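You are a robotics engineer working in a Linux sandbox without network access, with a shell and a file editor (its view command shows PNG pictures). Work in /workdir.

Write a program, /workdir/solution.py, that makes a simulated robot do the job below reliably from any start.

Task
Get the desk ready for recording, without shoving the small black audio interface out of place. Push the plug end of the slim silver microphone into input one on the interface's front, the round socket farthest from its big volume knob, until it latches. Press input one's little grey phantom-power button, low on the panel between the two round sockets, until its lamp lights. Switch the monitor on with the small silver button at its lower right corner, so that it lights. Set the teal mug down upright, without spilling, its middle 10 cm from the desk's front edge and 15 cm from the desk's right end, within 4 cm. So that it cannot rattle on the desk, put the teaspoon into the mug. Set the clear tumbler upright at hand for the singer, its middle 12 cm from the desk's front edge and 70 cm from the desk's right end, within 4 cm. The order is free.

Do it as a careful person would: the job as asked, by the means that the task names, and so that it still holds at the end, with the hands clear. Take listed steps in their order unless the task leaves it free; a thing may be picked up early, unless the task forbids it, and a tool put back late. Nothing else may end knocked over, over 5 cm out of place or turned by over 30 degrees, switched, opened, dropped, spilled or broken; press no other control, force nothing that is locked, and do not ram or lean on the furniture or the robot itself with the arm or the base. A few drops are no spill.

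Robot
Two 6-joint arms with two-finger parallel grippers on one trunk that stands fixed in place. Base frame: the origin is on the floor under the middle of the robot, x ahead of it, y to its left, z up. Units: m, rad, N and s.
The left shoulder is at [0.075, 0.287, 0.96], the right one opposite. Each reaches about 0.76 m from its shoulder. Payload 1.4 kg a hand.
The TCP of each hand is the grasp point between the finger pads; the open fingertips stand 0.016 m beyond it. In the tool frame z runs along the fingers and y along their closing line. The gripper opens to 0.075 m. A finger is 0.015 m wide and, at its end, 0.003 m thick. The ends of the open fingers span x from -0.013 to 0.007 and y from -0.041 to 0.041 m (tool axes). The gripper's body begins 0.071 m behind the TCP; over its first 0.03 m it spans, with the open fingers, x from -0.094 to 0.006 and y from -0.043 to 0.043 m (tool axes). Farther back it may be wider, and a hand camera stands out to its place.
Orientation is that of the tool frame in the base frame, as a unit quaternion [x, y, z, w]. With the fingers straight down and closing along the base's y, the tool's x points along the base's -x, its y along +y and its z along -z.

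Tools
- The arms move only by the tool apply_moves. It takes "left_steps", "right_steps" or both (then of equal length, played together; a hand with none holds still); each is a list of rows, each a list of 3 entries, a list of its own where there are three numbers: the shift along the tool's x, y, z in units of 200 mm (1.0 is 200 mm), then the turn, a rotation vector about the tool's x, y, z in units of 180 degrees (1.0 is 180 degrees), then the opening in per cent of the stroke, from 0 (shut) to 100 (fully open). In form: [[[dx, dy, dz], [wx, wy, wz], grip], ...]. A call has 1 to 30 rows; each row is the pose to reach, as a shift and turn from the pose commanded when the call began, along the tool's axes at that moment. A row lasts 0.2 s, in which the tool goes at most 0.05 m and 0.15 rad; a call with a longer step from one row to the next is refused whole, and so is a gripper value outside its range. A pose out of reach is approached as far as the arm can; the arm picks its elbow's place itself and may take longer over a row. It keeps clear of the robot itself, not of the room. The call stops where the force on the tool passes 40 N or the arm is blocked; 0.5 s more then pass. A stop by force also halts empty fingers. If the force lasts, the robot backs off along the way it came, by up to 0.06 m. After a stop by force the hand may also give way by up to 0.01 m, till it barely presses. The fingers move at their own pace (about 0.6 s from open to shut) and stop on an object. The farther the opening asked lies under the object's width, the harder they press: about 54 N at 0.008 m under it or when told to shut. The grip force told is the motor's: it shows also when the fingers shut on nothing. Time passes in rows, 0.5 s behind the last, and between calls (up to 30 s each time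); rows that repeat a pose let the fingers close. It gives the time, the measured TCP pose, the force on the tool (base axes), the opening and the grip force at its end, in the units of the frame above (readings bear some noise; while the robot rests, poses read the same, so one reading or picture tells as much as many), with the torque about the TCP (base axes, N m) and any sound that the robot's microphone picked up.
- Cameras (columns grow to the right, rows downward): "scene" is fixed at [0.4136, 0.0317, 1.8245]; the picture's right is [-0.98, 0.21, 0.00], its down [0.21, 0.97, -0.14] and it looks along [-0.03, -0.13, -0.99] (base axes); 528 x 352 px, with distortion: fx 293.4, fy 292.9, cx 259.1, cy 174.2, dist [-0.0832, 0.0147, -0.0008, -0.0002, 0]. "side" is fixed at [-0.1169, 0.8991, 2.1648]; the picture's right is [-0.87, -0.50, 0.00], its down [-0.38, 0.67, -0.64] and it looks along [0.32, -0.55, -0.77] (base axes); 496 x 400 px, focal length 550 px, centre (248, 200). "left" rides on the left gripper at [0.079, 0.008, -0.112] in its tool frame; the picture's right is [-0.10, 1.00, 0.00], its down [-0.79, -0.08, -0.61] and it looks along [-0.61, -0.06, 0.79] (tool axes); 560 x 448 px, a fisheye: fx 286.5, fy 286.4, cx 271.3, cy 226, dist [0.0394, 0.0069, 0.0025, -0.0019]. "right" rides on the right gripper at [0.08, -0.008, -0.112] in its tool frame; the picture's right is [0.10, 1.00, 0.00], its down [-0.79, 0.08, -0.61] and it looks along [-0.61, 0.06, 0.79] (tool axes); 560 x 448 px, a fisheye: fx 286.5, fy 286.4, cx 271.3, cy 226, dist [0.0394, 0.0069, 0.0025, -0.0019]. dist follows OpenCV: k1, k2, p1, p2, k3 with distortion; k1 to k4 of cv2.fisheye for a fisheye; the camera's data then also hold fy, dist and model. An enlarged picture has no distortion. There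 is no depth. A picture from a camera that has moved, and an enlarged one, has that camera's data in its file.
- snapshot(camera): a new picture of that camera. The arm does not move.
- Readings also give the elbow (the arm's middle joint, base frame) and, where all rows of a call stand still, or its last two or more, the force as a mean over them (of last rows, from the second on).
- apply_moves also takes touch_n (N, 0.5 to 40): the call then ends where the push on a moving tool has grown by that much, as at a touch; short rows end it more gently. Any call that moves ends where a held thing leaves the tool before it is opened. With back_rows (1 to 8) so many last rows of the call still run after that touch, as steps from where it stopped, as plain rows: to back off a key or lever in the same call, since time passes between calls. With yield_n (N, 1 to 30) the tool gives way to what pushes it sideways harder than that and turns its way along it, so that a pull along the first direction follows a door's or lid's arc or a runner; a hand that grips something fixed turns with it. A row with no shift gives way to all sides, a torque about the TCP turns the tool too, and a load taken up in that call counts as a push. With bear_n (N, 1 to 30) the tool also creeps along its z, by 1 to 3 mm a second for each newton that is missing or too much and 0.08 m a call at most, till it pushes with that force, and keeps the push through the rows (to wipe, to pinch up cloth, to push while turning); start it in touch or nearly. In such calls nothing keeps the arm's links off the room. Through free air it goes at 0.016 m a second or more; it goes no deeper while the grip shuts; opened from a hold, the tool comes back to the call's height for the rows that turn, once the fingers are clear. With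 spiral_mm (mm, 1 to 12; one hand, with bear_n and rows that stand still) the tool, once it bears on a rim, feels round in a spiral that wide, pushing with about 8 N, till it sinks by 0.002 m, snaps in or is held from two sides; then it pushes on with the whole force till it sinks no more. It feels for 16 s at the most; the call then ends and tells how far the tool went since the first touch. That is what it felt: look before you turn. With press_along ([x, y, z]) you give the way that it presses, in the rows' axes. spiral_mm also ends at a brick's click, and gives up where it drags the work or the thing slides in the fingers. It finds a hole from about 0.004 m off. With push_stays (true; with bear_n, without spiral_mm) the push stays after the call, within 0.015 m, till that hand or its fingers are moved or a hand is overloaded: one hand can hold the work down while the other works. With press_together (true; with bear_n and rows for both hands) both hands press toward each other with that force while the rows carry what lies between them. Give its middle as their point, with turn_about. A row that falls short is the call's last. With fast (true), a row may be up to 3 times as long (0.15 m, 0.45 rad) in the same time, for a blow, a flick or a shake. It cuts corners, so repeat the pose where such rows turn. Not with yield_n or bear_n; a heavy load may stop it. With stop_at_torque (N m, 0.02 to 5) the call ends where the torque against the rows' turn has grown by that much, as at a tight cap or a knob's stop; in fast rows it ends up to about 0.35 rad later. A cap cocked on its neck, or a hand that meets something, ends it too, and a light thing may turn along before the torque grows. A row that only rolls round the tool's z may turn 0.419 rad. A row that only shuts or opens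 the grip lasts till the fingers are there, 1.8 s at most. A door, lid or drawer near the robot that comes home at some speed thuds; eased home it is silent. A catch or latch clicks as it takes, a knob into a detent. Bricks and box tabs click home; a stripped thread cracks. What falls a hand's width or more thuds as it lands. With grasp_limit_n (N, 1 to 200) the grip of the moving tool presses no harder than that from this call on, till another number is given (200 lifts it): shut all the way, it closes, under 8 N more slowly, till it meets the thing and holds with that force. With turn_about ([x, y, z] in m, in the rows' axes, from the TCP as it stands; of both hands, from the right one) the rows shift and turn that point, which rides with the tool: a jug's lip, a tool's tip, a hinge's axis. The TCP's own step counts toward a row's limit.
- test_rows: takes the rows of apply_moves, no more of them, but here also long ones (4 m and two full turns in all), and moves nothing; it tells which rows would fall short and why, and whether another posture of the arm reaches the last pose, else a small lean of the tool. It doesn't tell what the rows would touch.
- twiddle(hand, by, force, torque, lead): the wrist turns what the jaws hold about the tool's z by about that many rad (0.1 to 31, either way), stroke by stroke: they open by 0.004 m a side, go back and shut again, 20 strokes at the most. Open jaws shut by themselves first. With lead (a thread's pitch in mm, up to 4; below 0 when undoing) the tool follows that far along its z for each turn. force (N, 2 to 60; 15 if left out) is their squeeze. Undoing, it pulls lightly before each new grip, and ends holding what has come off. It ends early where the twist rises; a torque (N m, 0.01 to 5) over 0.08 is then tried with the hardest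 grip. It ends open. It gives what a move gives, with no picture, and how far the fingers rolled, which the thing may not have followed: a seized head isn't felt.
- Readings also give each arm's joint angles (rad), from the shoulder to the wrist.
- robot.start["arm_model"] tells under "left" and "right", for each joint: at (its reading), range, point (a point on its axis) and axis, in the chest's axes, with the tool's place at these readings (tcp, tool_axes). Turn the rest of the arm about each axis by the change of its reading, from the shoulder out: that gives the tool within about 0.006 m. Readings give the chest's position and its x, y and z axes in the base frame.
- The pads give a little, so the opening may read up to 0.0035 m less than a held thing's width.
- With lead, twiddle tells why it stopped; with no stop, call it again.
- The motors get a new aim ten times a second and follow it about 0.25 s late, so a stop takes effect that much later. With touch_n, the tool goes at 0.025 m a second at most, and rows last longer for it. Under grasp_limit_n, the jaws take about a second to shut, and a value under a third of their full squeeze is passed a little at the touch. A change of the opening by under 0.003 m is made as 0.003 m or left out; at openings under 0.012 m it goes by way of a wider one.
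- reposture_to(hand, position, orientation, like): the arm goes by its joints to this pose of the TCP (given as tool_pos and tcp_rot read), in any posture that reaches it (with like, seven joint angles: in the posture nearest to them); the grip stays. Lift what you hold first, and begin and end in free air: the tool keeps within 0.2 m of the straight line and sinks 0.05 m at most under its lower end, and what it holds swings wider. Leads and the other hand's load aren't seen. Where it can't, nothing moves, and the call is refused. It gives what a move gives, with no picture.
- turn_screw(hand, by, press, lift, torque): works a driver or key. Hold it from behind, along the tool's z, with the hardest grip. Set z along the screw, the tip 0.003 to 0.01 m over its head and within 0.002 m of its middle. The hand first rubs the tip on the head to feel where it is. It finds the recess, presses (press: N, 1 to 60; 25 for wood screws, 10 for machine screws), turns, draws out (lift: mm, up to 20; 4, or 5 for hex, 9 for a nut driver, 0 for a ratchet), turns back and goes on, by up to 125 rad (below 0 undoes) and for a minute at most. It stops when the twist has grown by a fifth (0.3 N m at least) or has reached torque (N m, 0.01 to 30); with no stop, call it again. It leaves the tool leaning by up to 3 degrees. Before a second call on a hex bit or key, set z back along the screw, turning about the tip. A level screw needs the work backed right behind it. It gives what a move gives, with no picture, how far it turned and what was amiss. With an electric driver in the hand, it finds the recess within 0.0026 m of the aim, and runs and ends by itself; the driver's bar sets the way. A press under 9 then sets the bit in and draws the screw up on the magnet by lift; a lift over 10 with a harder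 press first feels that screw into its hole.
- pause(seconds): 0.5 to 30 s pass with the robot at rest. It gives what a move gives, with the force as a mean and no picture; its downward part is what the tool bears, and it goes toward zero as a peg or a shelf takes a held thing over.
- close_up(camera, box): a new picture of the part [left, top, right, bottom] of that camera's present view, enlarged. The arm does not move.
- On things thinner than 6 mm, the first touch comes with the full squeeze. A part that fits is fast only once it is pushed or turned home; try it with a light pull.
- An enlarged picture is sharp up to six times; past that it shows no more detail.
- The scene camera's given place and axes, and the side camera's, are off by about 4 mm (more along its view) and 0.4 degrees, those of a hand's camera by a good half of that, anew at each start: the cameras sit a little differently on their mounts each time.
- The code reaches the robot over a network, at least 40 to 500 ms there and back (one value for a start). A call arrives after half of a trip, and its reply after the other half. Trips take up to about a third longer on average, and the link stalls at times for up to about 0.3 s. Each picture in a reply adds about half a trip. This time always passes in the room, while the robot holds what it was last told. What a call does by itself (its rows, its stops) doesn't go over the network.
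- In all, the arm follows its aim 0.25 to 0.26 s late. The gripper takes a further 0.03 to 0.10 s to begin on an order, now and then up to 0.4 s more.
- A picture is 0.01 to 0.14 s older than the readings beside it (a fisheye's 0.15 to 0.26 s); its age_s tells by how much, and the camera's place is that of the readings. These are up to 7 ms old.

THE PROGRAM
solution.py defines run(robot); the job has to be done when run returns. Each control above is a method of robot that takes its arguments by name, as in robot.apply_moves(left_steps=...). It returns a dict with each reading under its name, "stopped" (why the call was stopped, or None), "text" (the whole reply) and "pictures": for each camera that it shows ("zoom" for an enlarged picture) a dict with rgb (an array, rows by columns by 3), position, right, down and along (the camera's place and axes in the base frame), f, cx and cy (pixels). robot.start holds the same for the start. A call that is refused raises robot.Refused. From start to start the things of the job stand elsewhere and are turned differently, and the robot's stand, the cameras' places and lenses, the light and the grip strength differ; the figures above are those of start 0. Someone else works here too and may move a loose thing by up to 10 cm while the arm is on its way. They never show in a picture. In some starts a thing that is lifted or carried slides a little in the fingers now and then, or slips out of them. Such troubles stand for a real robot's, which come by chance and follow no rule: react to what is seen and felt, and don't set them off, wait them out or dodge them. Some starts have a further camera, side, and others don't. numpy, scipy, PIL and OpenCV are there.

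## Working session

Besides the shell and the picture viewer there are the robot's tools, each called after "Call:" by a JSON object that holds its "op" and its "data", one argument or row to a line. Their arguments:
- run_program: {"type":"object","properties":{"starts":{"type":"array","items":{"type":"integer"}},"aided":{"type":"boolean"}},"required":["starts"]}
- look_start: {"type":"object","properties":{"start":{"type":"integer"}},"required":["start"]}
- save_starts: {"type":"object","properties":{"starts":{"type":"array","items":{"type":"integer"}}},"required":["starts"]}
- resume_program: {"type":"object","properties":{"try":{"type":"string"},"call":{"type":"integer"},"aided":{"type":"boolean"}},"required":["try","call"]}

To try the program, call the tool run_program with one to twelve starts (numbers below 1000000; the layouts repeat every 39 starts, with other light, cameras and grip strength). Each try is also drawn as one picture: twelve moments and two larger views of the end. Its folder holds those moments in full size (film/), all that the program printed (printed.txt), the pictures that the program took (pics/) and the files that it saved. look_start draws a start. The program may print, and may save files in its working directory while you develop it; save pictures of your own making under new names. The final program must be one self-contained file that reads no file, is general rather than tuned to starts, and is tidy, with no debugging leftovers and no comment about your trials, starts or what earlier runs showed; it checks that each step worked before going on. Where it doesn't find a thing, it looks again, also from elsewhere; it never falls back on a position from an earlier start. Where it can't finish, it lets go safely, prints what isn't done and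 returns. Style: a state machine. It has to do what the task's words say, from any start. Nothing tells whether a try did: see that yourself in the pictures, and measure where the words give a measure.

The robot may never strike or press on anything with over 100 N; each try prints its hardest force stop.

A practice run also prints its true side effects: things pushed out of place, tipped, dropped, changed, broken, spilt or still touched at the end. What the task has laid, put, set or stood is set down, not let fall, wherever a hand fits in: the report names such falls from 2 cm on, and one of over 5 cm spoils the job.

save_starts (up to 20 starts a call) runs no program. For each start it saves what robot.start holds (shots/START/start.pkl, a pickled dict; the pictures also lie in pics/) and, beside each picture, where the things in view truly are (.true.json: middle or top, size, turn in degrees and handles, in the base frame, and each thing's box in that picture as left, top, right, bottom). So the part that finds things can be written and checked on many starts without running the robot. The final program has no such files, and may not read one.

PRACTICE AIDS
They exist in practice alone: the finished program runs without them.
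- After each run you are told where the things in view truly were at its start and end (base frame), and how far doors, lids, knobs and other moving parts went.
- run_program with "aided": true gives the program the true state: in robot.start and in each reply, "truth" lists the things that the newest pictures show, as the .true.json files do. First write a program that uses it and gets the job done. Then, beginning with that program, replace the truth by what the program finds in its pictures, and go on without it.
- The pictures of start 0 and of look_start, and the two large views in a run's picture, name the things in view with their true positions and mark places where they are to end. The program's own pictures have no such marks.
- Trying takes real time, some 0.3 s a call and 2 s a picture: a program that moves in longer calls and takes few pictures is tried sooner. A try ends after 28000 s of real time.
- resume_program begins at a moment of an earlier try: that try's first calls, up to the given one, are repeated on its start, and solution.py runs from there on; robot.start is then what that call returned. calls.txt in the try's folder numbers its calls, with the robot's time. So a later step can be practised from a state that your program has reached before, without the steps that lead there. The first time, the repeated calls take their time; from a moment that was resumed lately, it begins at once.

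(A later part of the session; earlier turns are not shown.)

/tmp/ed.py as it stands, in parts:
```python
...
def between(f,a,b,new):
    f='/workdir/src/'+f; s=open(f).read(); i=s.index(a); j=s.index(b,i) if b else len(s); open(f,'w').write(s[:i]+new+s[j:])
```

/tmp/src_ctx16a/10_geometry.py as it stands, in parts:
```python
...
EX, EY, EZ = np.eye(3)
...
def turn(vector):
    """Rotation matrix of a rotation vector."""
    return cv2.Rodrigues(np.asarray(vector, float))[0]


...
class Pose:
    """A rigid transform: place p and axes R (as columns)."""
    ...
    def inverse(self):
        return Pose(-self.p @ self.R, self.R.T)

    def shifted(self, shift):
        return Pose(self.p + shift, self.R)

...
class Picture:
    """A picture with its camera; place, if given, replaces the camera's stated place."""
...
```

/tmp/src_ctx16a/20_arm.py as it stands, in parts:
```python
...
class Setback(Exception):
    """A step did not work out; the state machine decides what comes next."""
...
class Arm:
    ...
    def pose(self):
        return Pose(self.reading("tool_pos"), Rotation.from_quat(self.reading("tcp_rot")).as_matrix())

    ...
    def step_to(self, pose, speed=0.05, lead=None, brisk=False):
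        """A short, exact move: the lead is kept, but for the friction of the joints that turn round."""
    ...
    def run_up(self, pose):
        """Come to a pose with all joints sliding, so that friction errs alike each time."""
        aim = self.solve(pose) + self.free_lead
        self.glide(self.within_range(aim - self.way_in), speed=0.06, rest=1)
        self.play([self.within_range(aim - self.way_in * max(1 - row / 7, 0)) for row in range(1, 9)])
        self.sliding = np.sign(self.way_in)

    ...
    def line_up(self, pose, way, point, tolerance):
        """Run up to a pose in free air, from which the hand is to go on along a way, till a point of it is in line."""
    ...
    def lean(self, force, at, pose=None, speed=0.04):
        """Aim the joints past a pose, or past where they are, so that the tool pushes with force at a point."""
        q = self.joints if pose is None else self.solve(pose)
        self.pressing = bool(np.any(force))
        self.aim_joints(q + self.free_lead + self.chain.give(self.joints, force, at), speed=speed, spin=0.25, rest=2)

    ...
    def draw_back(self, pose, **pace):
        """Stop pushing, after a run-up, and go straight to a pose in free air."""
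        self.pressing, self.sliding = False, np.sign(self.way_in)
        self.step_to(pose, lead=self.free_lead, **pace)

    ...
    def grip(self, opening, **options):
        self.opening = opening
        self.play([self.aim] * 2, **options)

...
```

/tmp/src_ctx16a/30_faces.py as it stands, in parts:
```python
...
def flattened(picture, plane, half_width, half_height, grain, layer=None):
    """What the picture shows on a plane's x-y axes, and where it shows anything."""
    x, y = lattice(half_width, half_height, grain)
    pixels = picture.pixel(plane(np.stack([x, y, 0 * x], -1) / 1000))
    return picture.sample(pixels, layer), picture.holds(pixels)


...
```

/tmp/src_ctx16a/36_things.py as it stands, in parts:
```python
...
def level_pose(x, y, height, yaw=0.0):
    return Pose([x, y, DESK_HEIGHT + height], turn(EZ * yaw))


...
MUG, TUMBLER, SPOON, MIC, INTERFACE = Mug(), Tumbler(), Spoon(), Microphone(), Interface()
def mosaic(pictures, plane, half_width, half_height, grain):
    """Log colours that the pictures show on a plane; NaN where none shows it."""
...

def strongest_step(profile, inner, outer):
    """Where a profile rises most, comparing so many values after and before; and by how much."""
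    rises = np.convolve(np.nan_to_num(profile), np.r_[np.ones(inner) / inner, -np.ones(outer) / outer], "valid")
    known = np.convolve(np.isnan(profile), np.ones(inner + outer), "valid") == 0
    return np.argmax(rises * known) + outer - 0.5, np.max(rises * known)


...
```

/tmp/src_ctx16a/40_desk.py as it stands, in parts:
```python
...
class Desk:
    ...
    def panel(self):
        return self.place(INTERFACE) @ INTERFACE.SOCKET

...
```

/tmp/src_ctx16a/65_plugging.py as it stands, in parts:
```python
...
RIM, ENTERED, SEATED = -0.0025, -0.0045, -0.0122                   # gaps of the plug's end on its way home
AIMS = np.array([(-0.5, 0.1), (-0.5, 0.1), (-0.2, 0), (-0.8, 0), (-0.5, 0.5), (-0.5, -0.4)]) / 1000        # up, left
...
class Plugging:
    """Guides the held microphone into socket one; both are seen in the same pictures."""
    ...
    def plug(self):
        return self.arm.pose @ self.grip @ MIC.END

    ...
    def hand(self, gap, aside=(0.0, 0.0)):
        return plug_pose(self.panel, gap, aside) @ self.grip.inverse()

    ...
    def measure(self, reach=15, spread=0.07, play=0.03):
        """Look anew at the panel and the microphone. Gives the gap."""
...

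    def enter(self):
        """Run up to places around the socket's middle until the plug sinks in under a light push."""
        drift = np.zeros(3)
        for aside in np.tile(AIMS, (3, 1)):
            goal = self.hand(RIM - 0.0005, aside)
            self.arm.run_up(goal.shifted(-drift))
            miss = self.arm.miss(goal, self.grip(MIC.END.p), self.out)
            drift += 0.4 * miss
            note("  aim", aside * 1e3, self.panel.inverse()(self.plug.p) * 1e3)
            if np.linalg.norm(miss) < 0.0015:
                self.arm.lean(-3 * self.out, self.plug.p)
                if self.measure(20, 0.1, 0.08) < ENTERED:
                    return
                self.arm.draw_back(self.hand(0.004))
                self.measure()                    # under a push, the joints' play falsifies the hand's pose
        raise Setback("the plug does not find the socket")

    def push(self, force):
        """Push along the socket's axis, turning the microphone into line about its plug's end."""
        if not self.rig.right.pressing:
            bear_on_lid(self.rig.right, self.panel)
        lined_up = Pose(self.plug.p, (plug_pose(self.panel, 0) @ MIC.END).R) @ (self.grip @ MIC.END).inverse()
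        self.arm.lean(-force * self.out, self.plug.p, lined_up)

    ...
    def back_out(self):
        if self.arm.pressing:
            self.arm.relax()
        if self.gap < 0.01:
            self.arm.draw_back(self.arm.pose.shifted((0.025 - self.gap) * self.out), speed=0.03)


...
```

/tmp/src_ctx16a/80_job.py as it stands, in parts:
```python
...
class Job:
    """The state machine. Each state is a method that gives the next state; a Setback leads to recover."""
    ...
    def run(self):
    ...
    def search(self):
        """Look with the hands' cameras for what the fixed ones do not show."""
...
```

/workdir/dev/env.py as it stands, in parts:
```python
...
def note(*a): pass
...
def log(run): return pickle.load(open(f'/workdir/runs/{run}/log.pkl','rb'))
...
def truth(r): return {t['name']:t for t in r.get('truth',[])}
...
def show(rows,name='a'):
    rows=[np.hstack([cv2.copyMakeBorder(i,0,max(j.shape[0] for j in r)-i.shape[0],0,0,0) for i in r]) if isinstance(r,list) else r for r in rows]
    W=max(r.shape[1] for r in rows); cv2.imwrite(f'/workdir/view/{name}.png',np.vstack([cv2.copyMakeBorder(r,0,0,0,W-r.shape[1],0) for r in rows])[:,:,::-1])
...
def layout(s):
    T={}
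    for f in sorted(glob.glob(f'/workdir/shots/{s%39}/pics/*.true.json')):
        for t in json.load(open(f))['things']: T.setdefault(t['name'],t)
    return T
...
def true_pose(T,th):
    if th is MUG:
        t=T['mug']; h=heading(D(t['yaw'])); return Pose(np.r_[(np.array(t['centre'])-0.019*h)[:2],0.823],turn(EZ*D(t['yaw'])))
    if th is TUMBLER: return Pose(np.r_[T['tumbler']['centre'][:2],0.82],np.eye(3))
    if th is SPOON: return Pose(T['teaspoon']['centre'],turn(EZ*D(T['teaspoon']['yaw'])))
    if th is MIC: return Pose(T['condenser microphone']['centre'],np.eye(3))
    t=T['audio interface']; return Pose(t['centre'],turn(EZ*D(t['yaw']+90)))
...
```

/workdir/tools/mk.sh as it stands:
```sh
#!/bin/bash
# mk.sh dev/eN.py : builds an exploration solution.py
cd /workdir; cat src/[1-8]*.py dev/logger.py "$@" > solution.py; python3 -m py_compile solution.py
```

```bash
cd /workdir; cat > /tmp/t70.py <<'E'
exec(open('dev/env.py').read())
L=log('069_start338')
for i,(n,k,r) in enumerate(L[:22]): print(i,n,k.get('camera'),k.get('box'),r.get('by',[''])[:4])
T={}
for n,k,r in L: T.update(truth(r))
print(T['desk front'])
ps=[Picture(r['pictures']['zoom']) for n,k,r in L[:22] if n=='close_up' and k['camera']=='scene' and 'pictures' in r['by']]
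print(len(ps))
P=Pose([0.42,-0.1,0.728],np.c_[-EY,EX,EZ]); out=None
for p in ps:
    f,seen=flattened(p,P,620,300,0.9)
    out=f*seen[...,None] if out is None else np.where(seen[...,None],f,out)
show([np.clip(out,0,255).astype(np.uint8)])
E
python3 /tmp/t70.py; grep -n "corner" runs/069_start338/notes.txt; cat src/40_desk.py | head -80
```

```text
0 start None None ['']
1 reposture_to None None ['call', 'settle_at', 'prepare', 'run']
2 reposture_to None None ['call', 'settle_at', 'prepare', 'run']
3 apply_moves None None ['call', 'play', 'glide', 'travel']
4 apply_moves None None ['call', 'play', 'glide', 'travel']
5 reposture_to None None ['call', 'settle_at', 'park', 'prepare']
6 apply_moves None None ['call', 'play', 'glide', 'calibrate']
7 close_up left [165, 157, 377, 232] ['call', 'close_up', 'calibrate', 'prepare']
8 apply_moves None None ['call', 'play', 'glide', 'calibrate']
9 apply_moves None None ['call', 'play', 'glide', 'travel']
10 apply_moves None None ['call', 'play', 'glide', 'travel']
11 reposture_to None None ['call', 'settle_at', 'park', 'prepare']
12 apply_moves None None ['call', 'play', 'glide', 'calibrate']
13 close_up right [164, 155, 375, 229] ['call', 'close_up', 'calibrate', 'prepare']
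14 apply_moves None None ['call', 'play', 'glide', 'calibrate']
15 close_up scene [86, 15, 289, 201] ['call', 'close_up', 'pictures', 'candidates']
16 close_up scene [128, 81, 353, 294] ['call', 'close_up', 'pictures', 'candidates']
17 close_up scene [181, 161, 424, 352] ['call', 'close_up', 'pictures', 'candidates']
18 close_up scene [129, 129, 227, 229] ['call', 'close_up', 'look_at', 'seek']
19 close_up scene [134, 65, 194, 120] ['call', 'close_up', 'look_at', 'seek']
20 close_up scene [245, 273, 301, 327] ['call', 'close_up', 'look_at', 'seek']
21 close_up scene [208, 91, 243, 151] ['call', 'close_up', 'look_at', 'seek']
{'name': 'desk front', 'top': [0.435, 0.2, 0.728], 'size': [1.22, 0.22], 'yaw': -90.0}
3
6:#18 t20 corner scene [ 0.301 -0.401  0.728]y0 err [-3.7 69.4]


# ---------------------------------------------------------------- the desk

GOALS = {MUG: (0.10, 0.15), TUMBLER: (0.12, 0.70)}        # from the front edge and the right end
NEAR_ENOUGH = 0.02
WITHIN_REACH = level_pose(0.44, 0.0, 0.0), (0.26, 0.52)   # an area: its middle and half sizes


class Desk:
    """Where the desk's corner and the things on it were last seen."""

    def __init__(self, corner=None, places=()):
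        self.corner, self.places = corner, dict(places)
        self.offset = np.zeros(3)                 # from a thing's known place to where a hand has just found it
        self.mic_roll = 0.0                       # how far its slot leans to the right, as a hand last saw it

    def imagined(self, thing, pose):
        """The desk as it would be with a thing at another pose."""
        return Desk(self.corner, {**self.places, thing: pose})

    def place(self, thing):
        if thing not in self.places:
            raise OutOfSight(thing)
        return self.places[thing]

    def front_part(self):
        """The area where loose things can be."""
        if self.corner is None:
            return WITHIN_REACH
        return self.corner @ Pose([0.19, 0.48, 0], np.eye(3)), (0.20, 0.48)

    def panel(self):
        return self.place(INTERFACE) @ INTERFACE.SOCKET

    def goal(self, vessel):
        return self.corner([*GOALS[vessel], vessel.level])

    def at_goal(self, vessel):
        return (self.corner is not None and vessel in self.places
                and flat_distance(self.places[vessel](vessel.middle), self.goal(vessel)) < NEAR_ENOUGH)

    def plugged(self):
        return MIC in self.places and self.places[MIC].p[2] > DESK_HEIGHT + MIC.level + 0.005

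    def spoon_in_mug(self):
        return SPOON in self.places and self.places[SPOON].p[2] > DESK_HEIGHT + 0.04

    def margin(self, points):
        """How far the outermost of these points lies inside the desk's edges."""
        return float(self.corner.inverse()(np.atleast_2d(points))[:, :2].min())

    def clearance(self, points, without=(), radii=0.0):
        """The least distance from these points to the things on the desk."""
        least = 1.0
        for thing, pose in self.places.items():
            if thing not in without:
                offsets = np.atleast_2d(points)[:, None] - pose(thing.posts[:, :3])
                beside = np.hypot(offsets[..., 0], offsets[..., 1]) - thing.posts[:, 3] - np.reshape(radii, (-1, 1))
                over = offsets[..., 2]
                outside = np.hypot(np.maximum(beside, 0), np.maximum(over, 0))
                least = min(least, np.min(outside + np.minimum(np.maximum(beside, over), 0)))
        return float(least)

    def room(self, thing, pose, without=()):
        """The least distance from a thing at a pose to the others."""
        feet = pose(thing.posts[:, :3] * [1, 1, 0] - thing.level * EZ)
        return self.clearance(feet, (thing, *without), thing.posts[:, 3])

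    def hand_room(self, pose, opening, without=()):
        """The least distance from a hand to the things, and from its housing to the desk."""
        return min(self.clearance(pose(hand_shape(opening)), without), pose(HOUSING)[:, 2].min() - DESK_HEIGHT - 0.005)
```

View /workdir/view/a.png

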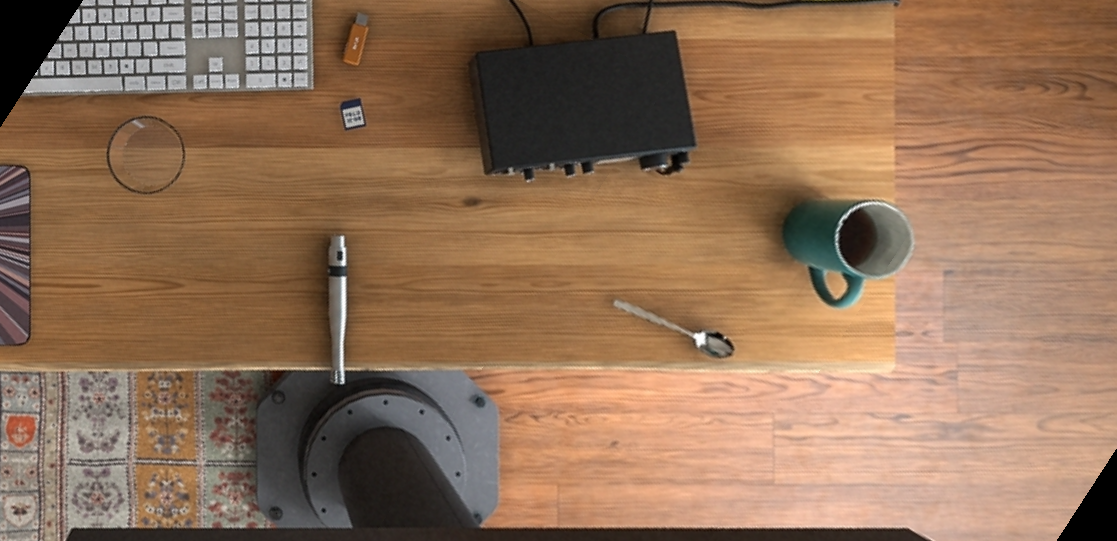

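```bash
cd /workdir; cat > /tmp/t71.py <<'E'
exec(open('dev/env.py').read())
import os,re
C=[]
for d in sorted(glob.glob('runs/0*_start*')):
    if not os.path.exists(d+'/log.pkl'): continue
    s=int(d.split('start')[1].split('_')[0]) if re.search(r'start\d+',d) else None
    try: L=pickle.load(open(d+'/log.pkl','rb'))
    except Exception: continue
    ps=[r['pictures']['zoom'] for n,k,r in L[:30] if n=='close_up' and k.get('camera')=='scene' and 'pictures' in r.get('by',[]) and 'pictures' in r][:3]
    if len(ps)==3 and L[1][0]=='reposture_to' and L[0][2].get('time',1)<1: C.append((d,s,ps))
seen=set(); U=[]
for d,s,ps in C:
    if s not in seen: seen.add(s); U.append((d,s,ps))
print(len(C),len(U),sorted(s for d,s,p in U)); print(sorted(set(s%39 for d,s,p in U)))
pickle.dump(U,open('/tmp/corner_sets.pkl','wb'))
E
time python3 /tmp/t71.py
```

```text
186 106 [0, 1, 2, 3, 4, 5, 6, 7, 8, 9, 10, 11, 13, 16, 17, 18, 19, 24, 26, 27, 28, 30, 33, 34, 36, 37, 45, 46, 47, 49, 50, 51, 52, 53, 54, 55, 56, 57, 58, 59, 60, 61, 62, 63, 64, 65, 66, 67, 68, 69, 70, 71, 72, 73, 74, 75, 76, 77, 78, 87, 89, 92, 96, 97, 100, 128, 135, 136, 139, 175, 235, 236, 237, 238, 239, 245, 252, 253, 256, 267, 268, 271, 312, 318, 319, 320, 321, 322, 324, 325, 326, 327, 328, 329, 332, 333, 335, 336, 337, 338, 339, 340, 341, 342, 343, 344]
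[0, 1, 2, 3, 4, 5, 6, 7, 8, 9, 10, 11, 12, 13, 14, 15, 16, 17, 18, 19, 20, 21, 22, 23, 24, 25, 26, 27, 28, 29, 30, 31, 32, 33, 34, 35, 36, 37, 38]
real	0m11.144s
user	0m6.642s
sys	0m3.316s
```

```bash
cd /workdir; cat > /tmp/t72.py <<'E'
exec(open('dev/env.py').read())
U=pickle.load(open('/tmp/corner_sets.pkl','rb'))
def prep(pictures, inside):
    grain, half_width, half_height, bevel = 0.5, 620, 330, 0.017
    trials = []
    for yaw in np.radians(np.arange(-10, 10.1, 1.0)):
        plane = level_pose(*inside[:2], 0.0, yaw) @ Pose(np.zeros(3), np.c_[EY, -EX, EZ])
        M=mosaic(pictures, plane, half_width, half_height, grain)
        red, green, blue = np.moveaxis(M, -1, 0)
        hues = np.stack([3 * (green - 0.6 * red - 0.4 * blue), 0.5 * (red - blue)], -1)
        row, col = np.array(red.shape) // 2
        wood = np.nanmedian(hues[row - 20:row + 20, col - 120:col + 120], (0, 1))
        likeness = np.nan_to_num(np.exp(-np.sum(((hues - wood) / [0.12, 0.09]) ** 2, -1)))
        front, sharpness = strongest_step(likeness[:row + 10, col - 150:col + 200].mean(1), 5, 5)
        trials.append((sharpness, yaw, front, plane.p, plane.R, hues, wood, likeness, M))
    return max(trials, key=lambda trial: trial[0])
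out=[]
for d,s,ps in U:
    T=layout(s); X,Y,_=T['desk front']['top']
    I=true_pose(T,INTERFACE)
    out.append((d,s,np.array([X-0.13,Y-0.67]),prep([Picture(p) for p in ps],I([-0.15,0,0]))))
pickle.dump(out,open('/tmp/corner_prep.pkl','wb'))
E
time python3 /tmp/t72.py
```

```text
real	2m34.598s
user	2m18.860s
sys	0m20.524s
```

```bash
cd /workdir; cat > /tmp/t73.py <<'E'
exec(open('dev/env.py').read())
O=pickle.load(open('/tmp/corner_prep.pkl','rb'))
grain,bevel=0.5,0.017
def old(front,hues,wood,likeness,col):
    strip = hues[...,0][int(front) + 5:int(front) + 105, :col - 50]
    profile = np.where(np.isnan(strip).mean(0) < 0.5, np.median(np.nan_to_num(strip, nan=-1), 0), np.nan)
    return profile
def rises_old(front,hues,wood,likeness,col):
    profile=old(front,hues,wood,likeness,col)
    rises = np.convolve(np.nan_to_num(profile), np.r_[np.ones(8) / 8, -np.ones(8) / 8], "valid")
    known = np.convolve(np.isnan(profile), np.ones(16), "valid") == 0
    return rises*known
def rises_new(front,hues,wood,likeness,col,depth=180):
    rows=slice(int(front)+5,int(front)+5+depth)
    H=hues[rows,:col-50]
    box=np.lib.stride_tricks.sliding_window_view(H,8,axis=1).mean(-1)
    outer,inner=box[:,:-8],box[:,8:]
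    like=np.exp(-np.sum(((inner-wood)/[0.15,0.15])**2,-1))
    step=np.nan_to_num(np.clip((inner-outer)[...,0],-0.15,0.15)*(like>0.2))
    return step.mean(0)
for name,f in (('old',rises_old),('new',rises_new)):
    R=[]
    for d,s,c,(sh,yaw,front,p,Rm,hues,wood,likeness,M) in O:
        row,col=np.array(likeness.shape)//2; plane=Pose(p,Rm)
        r=f(front,hues,wood,likeness,col); k=np.argmax(r); end=k+7.5
        e=(plane([(end - col) / grain / 1000, (row - front) / grain / 1000 + bevel, 0])[:2]-c)*1e3
        r2=r.copy(); r2[max(k-10,0):k+11]=0
        R.append((s,*e,r[k],r2.max(),r2.max()/r[k],sh,np.degrees(yaw)))
    R=np.array(R); print(name,'err mean',R[:,1:3].mean(0),'std',R[:,1:3].std(0),'max',np.abs(R[:,1:3]).max(0),'least contrast',R[:,3].min(),'least sharp',R[:,6].min(),'yaw',np.abs(R[:,7]).max())
    print(R[np.argsort(-R[:,5])[:8]].round(3))
    print(R[np.argsort(R[:,3])[:4]].round(3))
E
time python3 /tmp/t73.py
```

```text
old err mean [-1.0428  1.5114] std [ 6.027  10.2593] max [21.1783 68.3207] least contrast 0.15827726572752 least sharp 0.5005343731331082 yaw 1.0
[[ 13.     -0.181  59.642   0.243   0.232   0.953   0.562   1.   ]
 [338.     -5.178  68.321   0.232   0.194   0.838   0.582   0.   ]
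 [ 89.     -7.178   0.321   0.234   0.1     0.429   0.548   0.   ]
 [ 34.      4.756  -4.621   0.163   0.046   0.281   0.595   0.   ]
 [ 73.      2.452   2.636   0.185   0.05    0.269   0.564   1.   ]
 [ 65.     -1.133  -0.384   0.247   0.064   0.26    0.554   1.   ]
 [ 64.     -5.178   4.321   0.188   0.045   0.239   0.621   0.   ]
 [322.      2.822  -1.679   0.19    0.04    0.21    0.602   0.   ]]
[[343.      2.452   2.636   0.158   0.02    0.125   0.577   1.   ]
 [ 51.      0.832   1.65    0.161   0.023   0.145   0.591   1.   ]
 [ 34.      4.756  -4.621   0.163   0.046   0.281   0.595   0.   ]
 [ 68.      4.452   2.671   0.168   0.023   0.135   0.586   1.   ]]
new err mean [-1.0234 -0.696 ] std [6.0349 5.339 ] max [21.1783 14.3207] least contrast 0.09033714979887009 least sharp 0.5005343731331082 yaw 1.0
[[ 74.    -21.178   8.321   0.097   0.018   0.187   0.561   0.   ]
 [ 34.      4.756  -6.621   0.094   0.013   0.139   0.595   0.   ]
 [  2.      4.822  -3.679   0.136   0.014   0.1     0.605   0.   ]
 [336.      4.866  -0.279   0.127   0.013   0.1     0.553   1.   ]
 [  8.      4.901  -2.279   0.098   0.01    0.097   0.613   1.   ]
 [128.     -3.178  -5.679   0.131   0.012   0.093   0.563   0.   ]
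 [ 87.     -3.178  -7.679   0.138   0.012   0.089   0.54    0.   ]
 [ 46.     -1.477  -1.433   0.125   0.01    0.082   0.576   1.   ]]
[[236.     -3.178   2.321   0.09    0.002   0.026   0.623   0.   ]
 [329.      2.822   4.321   0.092   0.005   0.056   0.613   0.   ]
 [ 75.    -13.244  -0.621   0.093   0.001   0.012   0.613   0.   ]
 [ 34.      4.756  -6.621   0.094   0.013   0.139   0.595   0.   ]]
real	0m1.390s
user	0m1.320s
sys	0m0.224s
```

```bash
cd /workdir; grep -n "strongest_step\|mosaic(" src/*.py; cat > /tmp/e1.py <<'E'
exec(open('/tmp/ed.py').read())
s=open('src/36_things.py').read()
i=s.index('def strongest_step')
s=s[:i]+'''def flanking_means(values, count):
    """The means of so many values before and after each step along the first axis; step k lies at k + count - 0.5."""
    means = np.lib.stride_tricks.sliding_window_view(values, count, axis=0).mean(-1)
    return means[:-count], means[count:]


def desk_corner(pictures, inside):
    """The desk's front right corner, with x into the desk; inside is a point of its bare front part."""
    grain, half_width, half_height, bevel = 0.5, 620, 330, 0.017
    trials = []
    for yaw in np.radians(np.arange(-10, 10.1, 1.0)):
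        plane = level_pose(*inside[:2], 0.0, yaw) @ Pose(np.zeros(3), np.c_[EY, -EX, EZ])
        red, green, blue = np.moveaxis(mosaic(pictures, plane, half_width, half_height, grain), -1, 0)
        hues = np.stack([3 * (green - 0.6 * red - 0.4 * blue), 0.5 * (red - blue)], -1)       # olive, warm
        row, col = np.array(red.shape) // 2
        hues -= np.nanmedian(hues[row - 20:row + 20, col - 120:col + 120], (0, 1))            # beyond the wood's
        likeness = np.nan_to_num(np.exp(-np.sum((hues / [0.12, 0.09]) ** 2, -1)))
        outer, inner = flanking_means(likeness[:row + 10, col - 150:col + 200].mean(1), 5)
        trials.append((np.max(inner - outer), np.argmax(inner - outer) + 4.5, yaw, plane, hues))
    sharpness, front, yaw, plane, hues = max(trials, key=lambda trial: trial[0])
    outer, inner = flanking_means(hues[int(front) + 5:int(front) + 185, :col - 50].swapaxes(0, 1), 8)
    wooden = np.linalg.norm(inner, axis=2) < 0.19                 # the outline of a thing on the desk does not count
    contrasts = np.nan_to_num(np.clip((inner - outer)[..., 0], -0.15, 0.15) * wooden).mean(1)
    if sharpness < 0.25 or contrasts.max() < 0.035:
        raise Setback("the desk's edges are not in sight")
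    end = np.argmax(contrasts) + 7.5
    return Pose(plane([(end - col) / grain / 1000, (row - front) / grain / 1000 + bevel, 0]), turn(EZ * yaw))
'''
open('src/36_things.py','w').write(s)
between('65_plugging.py','    def enter(self):','    def push(self, force):','''    def enter(self):
        """Run up to places around the socket's middle until the plug sinks in under a light push.

        The aim is only shifted by the misses that are seen, since under a push the joints' play falsifies the hand's pose.
        """
        goals, drift = [self.hand(RIM - 0.0005, aside) for aside in AIMS], np.zeros(3)
        for goal, aside in 3 * list(zip(goals, AIMS)):
            self.arm.run_up(goal.shifted(-drift))
            note("  aim", aside * 1e3, self.panel.inverse()(self.plug.p) * 1e3)
            self.arm.lean(-3 * self.out, self.plug.p)
            if self.measure(20, 0.1, 0.08) < ENTERED:
                return
            miss = self.arm.miss(self.hand(RIM, aside), self.grip(MIC.END.p), self.out)
            drift += miss * (0.5 if np.linalg.norm(miss) < 0.003 else 0.9)
            self.arm.draw_back(self.hand(0.004))
        raise Setback("the plug does not find the socket")

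''')
E
python3 /tmp/e1.py; cat /tmp/ed.py; sed -n '/def enter/,/def latch/p' src/65_plugging.py
cat > /tmp/t74.py <<'E'
exec(open('dev/env.py').read())
U=pickle.load(open('/tmp/corner_sets.pkl','rb'))
for d,s,ps in U:
    if s not in (13,338,89,74,34,236): continue
    T=layout(s); X,Y,_=T['desk front']['top']
    I=true_pose(T,INTERFACE)
    print(s,(desk_corner([Picture(p) for p in ps],I([-0.15,0,0])).p[:2]-[X-0.13,Y-0.67])*1e3)
# side camera, plain start pictures
for s in range(39):
    st=pickle.load(open(f'shots/{s}/start.pkl','rb'))
    if 'side' in st['pictures'] and s%3==0:
        T=layout(s); X,Y,_=T['desk front']['top']; I=true_pose(T,INTERFACE)
        try: print('side',s,(desk_corner([Picture(st['pictures']['side'])],I([-0.15,0,0])).p[:2]-[X-0.13,Y-0.67])*1e3)
        except Setback as e: print('side',s,e)
E
python3 /tmp/t74.py
```

```text
src/36_things.py:308:def mosaic(pictures, plane, half_width, half_height, grain):
src/36_things.py:317:def strongest_step(profile, inner, outer):
src/36_things.py:330:        red, green, blue = np.moveaxis(mosaic(pictures, plane, half_width, half_height, grain), -1, 0)
src/36_things.py:335:        front, sharpness = strongest_step(likeness[:row + 10, col - 150:col + 200].mean(1), 5, 5)
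src/36_things.py:340:    end, contrast = strongest_step(profile, 8, 8)
def sub(f,a,b,n=1):
    f='/workdir/src/'+f; s=open(f).read(); assert s.count(a)==n,(f,a,s.count(a)); open(f,'w').write(s.replace(a,b))
def between(f,a,b,new):
    f='/workdir/src/'+f; s=open(f).read(); i=s.index(a); j=s.index(b,i) if b else len(s); open(f,'w').write(s[:i]+new+s[j:])
    def enter(self):
        """Run up to places around the socket's middle until the plug sinks in under a light push.

        The aim is only shifted by the misses that are seen, since under a push the joints' play falsifies the hand's pose.
        """
        goals, drift = [self.hand(RIM - 0.0005, aside) for aside in AIMS], np.zeros(3)
        for goal, aside in 3 * list(zip(goals, AIMS)):
            self.arm.run_up(goal.shifted(-drift))
            note("  aim", aside * 1e3, self.panel.inverse()(self.plug.p) * 1e3)
            self.arm.lean(-3 * self.out, self.plug.p)
            if self.measure(20, 0.1, 0.08) < ENTERED:
                return
            miss = self.arm.miss(self.hand(RIM, aside), self.grip(MIC.END.p), self.out)
            drift += miss * (0.5 if np.linalg.norm(miss) < 0.003 else 0.9)
            self.arm.draw_back(self.hand(0.004))
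        raise Setback("the plug does not find the socket")

    def push(self, force):
        """Push along the socket's axis, turning the microphone into line about its plug's end."""
        if not self.rig.right.pressing:
            bear_on_lid(self.rig.right, self.panel)
        lined_up = Pose(self.plug.p, (plug_pose(self.panel, 0) @ MIC.END).R) @ (self.grip @ MIC.END).inverse()
        self.arm.lean(-force * self.out, self.plug.p, lined_up)

    def latch(self):
89 [-7.1783  0.3207]
74 [-21.1783   8.3207]
236 [-3.1783  2.3207]
13 [ 0.9713 -6.3484]
34 [ 4.7559 -6.6213]
338 [-5.1783 -3.6793]
side 0 the desk's edges are not in sight
side 3 [ 2.9361 -4.3138]
side 6 the desk's edges are not in sight
side 9 the desk's edges are not in sight
side 12 [ 7.0053 -8.2434]
side 15 [ -2.6791 -26.4151]
side 18 [-3.1783  8.3207]
side 21 [  1.2505 -22.3459]
side 24 [ -2.9583 -10.4176]
side 27 [  3.1804 -18.3117]
side 30 [-2.9932 -8.4179]
side 33 [  5.1452 -16.2771]
side 36 the desk's edges are not in sight
```

```bash
cd /workdir; cat > dev/e_enter.py <<'E'
_enter=Plugging.enter
def _loop(self):
    for k in range(3):
        a=np.random.default_rng().uniform(0,6.28)
        self.panel=self.panel.shifted(self.panel.R@[0.0016*np.cos(a),0.0016*np.sin(a),0])
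        note('SEQ',k); _enter(self)
        self.back_out(); self.arm.step_to(self.hand(0.02)); self.measure()
        self.arm.line_up(self.hand(0.004), -self.out, self.grip(MIC.END.p), 0.002); self.measure()
    note('SEQ',3); _enter(self)
Plugging.enter=_loop
def main(robot):
    job=Job(robot)
    for s in (job.put_spoon_in_mug,job.set_mug,job.switch_phantom_on,job.set_tumbler,job.switch_monitor_on): job.tries[s]=99
    job.run()
E
tools/mk.sh dev/e_enter.py
```

```text
(no output)
```

Call:
{"op": "run_program", "data": {
  "starts": [333,344,337,347,348,350],
  "aided": true
}}

```text
start 333: the program ran to its end; ended at 361 s after 250 calls; force stops 0; side effects: none; picture: runs/070_start333/film.png
truly, at the start (base frame, m): audio interface middle [0.505, -0.057, 0.761], turned -84.0 degrees; mug middle [0.456, -0.269, 0.775], turned 75.0 degrees; desk front top [0.335, 0.25, 0.728], turned -90.0 degrees; teaspoon middle [0.237, -0.178, 0.735], turned -95.0 degrees; tumbler middle [0.392, 0.285, 0.774], turned 3.0 degrees; condenser microphone middle [0.282, 0.2, 0.738], turned -90.0 degrees; input one gain knob middle [0.43, 0.003, 0.78], turned to 0.0 degrees (shut 0.0, open 270.0); monitor mix knob middle [0.437, -0.058, 0.78], turned to 135.0 degrees (shut 0.0, open 270.0); input two gain knob middle [0.434, -0.04, 0.781], turned to 0.0 degrees (shut 0.0, open 270.0); main volume knob middle [0.442, -0.129, 0.776], turned to 45.0 degrees (shut 0.0, open 270.0); headphone volume knob middle [0.447, -0.158, 0.783], turned to 0.0 degrees (shut 0.0, open 270.0); headphone plug middle [0.452, -0.158, 0.755], turned -84.0 degrees; memory card middle [0.496, 0.182, 0.729], turned -78.0 degrees; enter key middle [0.534, 0.241, 0.736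], slid to -0.0 (shut 0.0, open 0.002); keypad point key middle [0.534, 0.258, 0.736], slid to -0.0 (shut 0.0, open 0.002); keypad equals key middle [0.553, 0.241, 0.738], slid to -0.0 (shut 0.0, open 0.002)
truly, at the end (base frame, m): audio interface middle [0.5, -0.057, 0.763], turned -85.0 degrees; mug middle [0.456, -0.269, 0.775], turned 75.0 degrees; desk front top [0.335, 0.25, 0.728], turned -90.0 degrees; teaspoon middle [0.237, -0.178, 0.735], turned -95.0 degrees; tumbler middle [0.392, 0.285, 0.774], turned 3.0 degrees; wireless mouse middle [0.34, 0.67, 0.752], turned -90.0 degrees; mouse pad middle [0.34, 0.67, 0.729], turned -90.0 degrees; right mouse button middle [0.369, 0.654, 0.762], slid to -0.0 (shut 0.0, open 0.001); scroll wheel middle [0.37, 0.67, 0.76], turned to 0.0 degrees (shut 0.0, open 360.0); left mouse button middle [0.369, 0.686, 0.762], slid to -0.0 (shut 0.0, open 0.001)
truly, parts that move: input one gain knob turns from 0 (shut) to 270 (open) degrees: 0 at the start, 0 to 0 on the way, 0 at the end; monitor mix knob turns from 0 (shut) to 270 (open) degrees: 135 at the start, 135 to 135 on the way, 135 at the end; input two gain knob turns from 0 (shut) to 270 (open) degrees: 0 at the start, 0 to 0 on the way, 0 at the end; main volume knob turns from 0 (shut) to 270 (open) degrees: 45 at the start, 45 to 45 on the way, 45 at the end; headphone volume knob turns from 0 (shut) to 270 (open) degrees: 0 at the start, 0 to 0 on the way, 0 at the end; enter key slides from 0 (shut) to 2 (open) mm: -0 at the start, -0 to -0 on the way, -0 at the end; keypad point key slides from 0 (shut) to 2 (open) mm: -0 at the start, -0 to -0 on the way, -0 at the end; keypad equals key slides from 0 (shut) to 2 (open) mm: -0 at the start, -0 to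 -0 on the way, -0 at the end
Not done: the teaspoon is not in the mug; the mug is not in its place; phantom power is not switched on; the tumbler is not in its place; the monitor is not switched on.

start 344: the program ran to its end; ended at 198 s after 62 calls; force stops 0; side effects: none; picture: runs/070_start344/film.png
truly, at the start (base frame, m): audio interface middle [0.505, -0.057, 0.761], turned -84.0 degrees; mug middle [0.389, -0.31, 0.775], turned -79.0 degrees; desk front top [0.335, 0.25, 0.728], turned -90.0 degrees; teaspoon middle [0.319, -0.005, 0.735], turned 62.0 degrees; tumbler middle [0.385, 0.347, 0.774], turned -154.0 degrees; condenser microphone middle [0.282, 0.2, 0.738], turned -90.0 degrees; input one gain knob middle [0.43, 0.003, 0.78], turned to 0.0 degrees (shut 0.0, open 270.0); input two gain knob middle [0.434, -0.04, 0.781], turned to 0.0 degrees (shut 0.0, open 270.0); monitor mix knob middle [0.437, -0.059, 0.78], turned to 135.0 degrees (shut 0.0, open 270.0); memory card middle [0.496, 0.182, 0.729], turned -78.0 degrees; enter key middle [0.534, 0.24, 0.736], slid to -0.0 (shut 0.0, open 0.002); keypad equals key middle [0.553, 0.241, 0.738], slid to -0.0 (shut 0.0, open 0.002); keypad zero key middle [0.533, 0.284, 0.736], slid to -0.0 (shut 0.0, open 0.002); keypad two key middle [0.552, 0.276, 0.738], slid to -0.0 (shut 0.0, open 0.002); main volume knob middle [0.442, -0.129, 0.776], turned to 45.0 degrees (shut 0.0, open 270.0); usb stick middle [0.579, 0.178, 0.732], turned -105.0 degrees
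truly, at the end (base frame, m): audio interface middle [0.505, -0.057, 0.761], turned -84.0 degrees; mug middle [0.389, -0.31, 0.775], turned -79.0 degrees; desk front top [0.335, 0.25, 0.728], turned -90.0 degrees; teaspoon middle [0.319, -0.005, 0.735], turned 62.0 degrees; tumbler middle [0.385, 0.347, 0.774], turned -154.0 degrees; wireless mouse middle [0.34, 0.67, 0.752], turned -90.0 degrees; mouse pad middle [0.34, 0.67, 0.729], turned -90.0 degrees; right mouse button middle [0.369, 0.654, 0.762], slid to -0.0 (shut 0.0, open 0.001); scroll wheel middle [0.37, 0.67, 0.76], turned to 0.0 degrees (shut 0.0, open 360.0); left mouse button middle [0.369, 0.686, 0.762], slid to -0.0 (shut 0.0, open 0.001)
truly, parts that move: input one gain knob turns from 0 (shut) to 270 (open) degrees: 0 at the start, 0 to 0 on the way, 0 at the end; input two gain knob turns from 0 (shut) to 270 (open) degrees: 0 at the start, 0 to 0 on the way, 0 at the end; monitor mix knob turns from 0 (shut) to 270 (open) degrees: 135 at the start, 135 to 135 on the way, 135 at the end; enter key slides from 0 (shut) to 2 (open) mm: -0 at the start, -0 to -0 on the way, -0 at the end; keypad equals key slides from 0 (shut) to 2 (open) mm: -0 at the start, -0 to -0 on the way, -0 at the end; keypad zero key slides from 0 (shut) to 2 (open) mm: -0 at the start, -0 to -0 on the way, -0 at the end; keypad two key slides from 0 (shut) to 2 (open) mm: -0 at the start, -0 to -0 on the way, -0 at the end; main volume knob turns from 0 (shut) to 270 (open) degrees: 45 at the start, 45 to 45 on the way, 45 at the end
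fetch_microphone: the hands cannot get at the microphone
fetch_microphone: the hands cannot get at the microphone
fetch_microphone: the hands cannot get at the microphone
fetch_microphone: the hands cannot get at the microphone
fetch_microphone: the hands cannot get at the microphone
fetch_microphone: the hands cannot get at the microphone
fetch_microphone: the hands cannot get at the microphone
fetch_microphone: the hands cannot get at the microphone
Not done: the teaspoon is not in the mug; the mug is not in its place; phantom power is not switched on; the microphone is not plugged in; the tumbler is not in its place; the monitor is not switched on.

start 337: the program ran to its end; ended at 254 s after 165 calls; force stops 0; side effects: none; picture: runs/070_start337/film.png
truly, at the start (base frame, m): audio interface middle [0.605, -0.107, 0.761], turned -84.0 degrees; mug middle [0.43, -0.272, 0.775], turned -178.0 degrees; desk front top [0.435, 0.2, 0.728], turned -90.0 degrees; teaspoon middle [0.405, -0.131, 0.735], turned -106.0 degrees; tumbler middle [0.537, 0.103, 0.774], turned 65.0 degrees; condenser microphone middle [0.382, 0.15, 0.738], turned -90.0 degrees; headphone volume knob middle [0.547, -0.208, 0.783], turned to 0.0 degrees (shut 0.0, open 270.0); main volume knob middle [0.542, -0.179, 0.776], turned to 45.0 degrees (shut 0.0, open 270.0); monitor mix knob middle [0.537, -0.109, 0.78], turned to 135.0 degrees (shut 0.0, open 270.0); input two gain knob middle [0.534, -0.09, 0.781], turned to 0.0 degrees (shut 0.0, open 270.0); headphone plug middle [0.552, -0.208, 0.755], turned -84.0 degrees; input one gain knob middle [0.53, -0.047, 0.78], turned to 0.0 degrees (shut 0.0, open 270.0); memory card middle [0.596, 0.132, 0.729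], turned -78.0 degrees
truly, at the end (base frame, m): audio interface middle [0.601, -0.105, 0.763], turned -85.0 degrees; mug middle [0.43, -0.272, 0.775], turned -178.0 degrees; desk front top [0.435, 0.2, 0.728], turned -90.0 degrees; teaspoon middle [0.405, -0.131, 0.735], turned -106.0 degrees; tumbler middle [0.537, 0.103, 0.774], turned 65.0 degrees
truly, parts that move: headphone volume knob turns from 0 (shut) to 270 (open) degrees: 0 at the start, 0 to 0 on the way, 0 at the end; main volume knob turns from 0 (shut) to 270 (open) degrees: 45 at the start, 45 to 45 on the way, 45 at the end; monitor mix knob turns from 0 (shut) to 270 (open) degrees: 135 at the start, 135 to 135 on the way, 135 at the end; input two gain knob turns from 0 (shut) to 270 (open) degrees: 0 at the start, 0 to 0 on the way, 0 at the end; input one gain knob turns from 0 (shut) to 270 (open) degrees: 0 at the start, 0 to 0 on the way, 0 at the end; right speaker power switch turns from -11 (shut) to 11 (open) degrees: -11 at the start, -11 to -11 on the way, -11 at the end; enter key slides from 0 (shut) to 2 (open) mm: -0 at the start, -0 to -0 on the way, -0 at the end; keypad equals key slides from 0 (shut) to 2 (open) mm: -0 at the start, -0 to -0 on the way, -0 at the end
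Not done: the teaspoon is not in the mug; the mug is not in its place; phantom power is not switched on; the tumbler is not in its place; the monitor is not switched on.

start 347: the program ran to its end; ended at 314 s after 182 calls; force stops 0; side effects: none; picture: runs/070_start347/film.png
truly, at the start (base frame, m): audio interface middle [0.505, -0.057, 0.761], turned -84.0 degrees; mug middle [0.412, -0.357, 0.775], turned 86.0 degrees; desk front top [0.335, 0.25, 0.728], turned -90.0 degrees; teaspoon middle [0.251, -0.083, 0.735], turned -109.0 degrees; tumbler middle [0.405, 0.398, 0.774], turned 57.0 degrees; condenser microphone middle [0.282, 0.2, 0.738], turned -90.0 degrees; input one gain knob middle [0.43, 0.003, 0.78], turned to 0.0 degrees (shut 0.0, open 270.0); input two gain knob middle [0.434, -0.04, 0.781], turned to 0.0 degrees (shut 0.0, open 270.0); monitor mix knob middle [0.437, -0.058, 0.78], turned to 135.0 degrees (shut 0.0, open 270.0); main volume knob middle [0.442, -0.129, 0.776], turned to 45.0 degrees (shut 0.0, open 270.0); memory card middle [0.496, 0.182, 0.729], turned -78.0 degrees; headphone volume knob middle [0.447, -0.158, 0.783], turned to 0.0 degrees (shut 0.0, open 270.0); headphone plug middle [0.452, -0.158, 0.755], turned -84.0 degrees; enter key middle [0.534, 0.241, 0.736], slid to -0.0 (shut 0.0, open 0.002); keypad point key middle [0.534, 0.258, 0.736], slid to -0.0 (shut 0.0, open 0.002); keypad equals key middle [0.553, 0.241, 0.738], slid to -0.0 (shut 0.0, open 0.002)
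truly, at the end (base frame, m): audio interface middle [0.501, -0.054, 0.763], turned -85.0 degrees; mug middle [0.412, -0.357, 0.775], turned 86.0 degrees; desk front top [0.335, 0.25, 0.728], turned -90.0 degrees; teaspoon middle [0.251, -0.083, 0.735], turned -109.0 degrees; tumbler middle [0.405, 0.398, 0.774], turned 57.0 degrees; wireless mouse middle [0.34, 0.67, 0.752], turned -90.0 degrees; mouse pad middle [0.34, 0.67, 0.729], turned -90.0 degrees; right mouse button middle [0.369, 0.654, 0.762], slid to -0.0 (shut 0.0, open 0.001); scroll wheel middle [0.37, 0.67, 0.76], turned to 0.0 degrees (shut 0.0, open 360.0); left mouse button middle [0.369, 0.686, 0.762], slid to -0.0 (shut 0.0, open 0.001)
truly, parts that move: input one gain knob turns from 0 (shut) to 270 (open) degrees: 0 at the start, 0 to 0 on the way, 0 at the end; input two gain knob turns from 0 (shut) to 270 (open) degrees: 0 at the start, 0 to 0 on the way, 0 at the end; monitor mix knob turns from 0 (shut) to 270 (open) degrees: 135 at the start, 135 to 135 on the way, 135 at the end; main volume knob turns from 0 (shut) to 270 (open) degrees: 45 at the start, 45 to 45 on the way, 45 at the end; headphone volume knob turns from 0 (shut) to 270 (open) degrees: 0 at the start, 0 to 0 on the way, 0 at the end; enter key slides from 0 (shut) to 2 (open) mm: -0 at the start, -0 to -0 on the way, -0 at the end; keypad point key slides from 0 (shut) to 2 (open) mm: -0 at the start, -0 to -0 on the way, -0 at the end; keypad equals key slides from 0 (shut) to 2 (open) mm: -0 at the start, -0 to -0 on the way, -0 at the end
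Not done: the teaspoon is not in the mug; the mug is not in its place; phantom power is not switched on; the tumbler is not in its place; the monitor is not switched on.

start 348: the program ran to its end; ended at 226 s after 157 calls; force stops 0; side effects: none; picture: runs/070_start348/film.png
truly, at the start (base frame, m): audio interface middle [0.559, -0.061, 0.761], turned -79.0 degrees; mug middle [0.463, -0.336, 0.775], turned 85.0 degrees; desk front top [0.385, 0.25, 0.728], turned -90.0 degrees; teaspoon middle [0.4, -0.167, 0.735], turned 102.0 degrees; tumbler middle [0.538, 0.131, 0.774], turned -130.0 degrees; condenser microphone middle [0.332, 0.2, 0.738], turned -90.0 degrees; headphone volume knob middle [0.51, -0.167, 0.783], turned to 0.0 degrees (shut 0.0, open 270.0); main volume knob middle [0.503, -0.139, 0.776], turned to 45.0 degrees (shut 0.0, open 270.0); monitor mix knob middle [0.491, -0.069, 0.779], turned to 135.0 degrees (shut 0.0, open 270.0); input two gain knob middle [0.487, -0.051, 0.78], turned to 0.0 degrees (shut 0.0, open 270.0); headphone plug middle [0.515, -0.167, 0.755], turned -79.0 degrees; input one gain knob middle [0.478, -0.008, 0.779], turned to 0.0 degrees (shut 0.0, open 270.0); memory card middle [0.546, 0.182, 0.729], turned -78.0 degrees; right speaker power switch middle [0.72, -0.133, 1.109], turned to -11.0 degrees (shut -11.0, open 11.0); enter key middle [0.584, 0.24, 0.736], slid to -0.0 (shut 0.0, open 0.002)
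truly, at the end (base frame, m): audio interface middle [0.554, -0.06, 0.763], turned -80.0 degrees; mug middle [0.463, -0.336, 0.775], turned 85.0 degrees; desk front top [0.385, 0.25, 0.728], turned -90.0 degrees; teaspoon middle [0.4, -0.167, 0.735], turned 102.0 degrees; tumbler middle [0.538, 0.131, 0.774], turned -130.0 degrees; wireless mouse middle [0.39, 0.67, 0.752], turned -90.0 degrees
truly, parts that move: headphone volume knob turns from 0 (shut) to 270 (open) degrees: 0 at the start, 0 to 0 on the way, 0 at the end; main volume knob turns from 0 (shut) to 270 (open) degrees: 45 at the start, 45 to 45 on the way, 45 at the end; monitor mix knob turns from 0 (shut) to 270 (open) degrees: 135 at the start, 135 to 135 on the way, 135 at the end; input two gain knob turns from 0 (shut) to 270 (open) degrees: 0 at the start, 0 to 0 on the way, 0 at the end; input one gain knob turns from 0 (shut) to 270 (open) degrees: 0 at the start, 0 to 0 on the way, 0 at the end; right speaker power switch turns from -11 (shut) to 11 (open) degrees: -11 at the start, -11 to -11 on the way, -11 at the end; enter key slides from 0 (shut) to 2 (open) mm: -0 at the start, -0 to -0 on the way, -0 at the end; monitor power button slides from 0 (shut) to 2 (open) mm: -0 at the start, -0 to -0 on the way, -0 at the end
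Not done: the teaspoon is not in the mug; the mug is not in its place; phantom power is not switched on; the tumbler is not in its place; the monitor is not switched on.

start 350: the program ran to its end; ended at 196 s after 132 calls; force stops 0; side effects: none; picture: runs/070_start350/film.png
truly, at the start (base frame, m): audio interface middle [0.605, -0.107, 0.761], turned -84.0 degrees; mug middle [0.537, -0.366, 0.775], turned -134.0 degrees; desk front top [0.435, 0.2, 0.728], turned -90.0 degrees; teaspoon middle [0.389, -0.328, 0.735], turned 71.0 degrees; tumbler middle [0.534, 0.347, 0.774], turned 164.0 degrees; condenser microphone middle [0.382, 0.15, 0.738], turned -90.0 degrees; monitor mix knob middle [0.537, -0.109, 0.78], turned to 135.0 degrees (shut 0.0, open 270.0); input two gain knob middle [0.534, -0.09, 0.781], turned to 0.0 degrees (shut 0.0, open 270.0); main volume knob middle [0.542, -0.179, 0.776], turned to 45.0 degrees (shut 0.0, open 270.0); headphone volume knob middle [0.547, -0.208, 0.783], turned to 0.0 degrees (shut 0.0, open 270.0); input one gain knob middle [0.53, -0.047, 0.78], turned to 0.0 degrees (shut 0.0, open 270.0); headphone plug middle [0.552, -0.208, 0.755], turned -84.0 degrees; memory card middle [0.596, 0.132, 0.729], turned -78.0 degrees
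truly, at the end (base frame, m): audio interface middle [0.6, -0.104, 0.763], turned -85.0 degrees; mug middle [0.537, -0.366, 0.775], turned -134.0 degrees; desk front top [0.435, 0.2, 0.728], turned -90.0 degrees; teaspoon middle [0.389, -0.328, 0.735], turned 71.0 degrees; tumbler middle [0.534, 0.347, 0.774], turned 164.0 degrees
truly, parts that move: monitor mix knob turns from 0 (shut) to 270 (open) degrees: 135 at the start, 135 to 135 on the way, 135 at the end; input two gain knob turns from 0 (shut) to 270 (open) degrees: 0 at the start, 0 to 0 on the way, 0 at the end; main volume knob turns from 0 (shut) to 270 (open) degrees: 45 at the start, 45 to 45 on the way, 45 at the end; headphone volume knob turns from 0 (shut) to 270 (open) degrees: 0 at the start, 0 to 0 on the way, 0 at the end; input one gain knob turns from 0 (shut) to 270 (open) degrees: 0 at the start, 0 to 0 on the way, 0 at the end; right speaker power switch turns from -11 (shut) to 11 (open) degrees: -11 at the start, -11 to -11 on the way, -11 at the end; enter key slides from 0 (shut) to 2 (open) mm: -0 at the start, -0 to -0 on the way, -0 at the end; keypad equals key slides from 0 (shut) to 2 (open) mm: -0 at the start, -0 to -0 on the way, -0 at the end
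Not done: the teaspoon is not in the mug; the mug is not in its place; phantom power is not switched on; the tumbler is not in its place; the monitor is not switched on.
```

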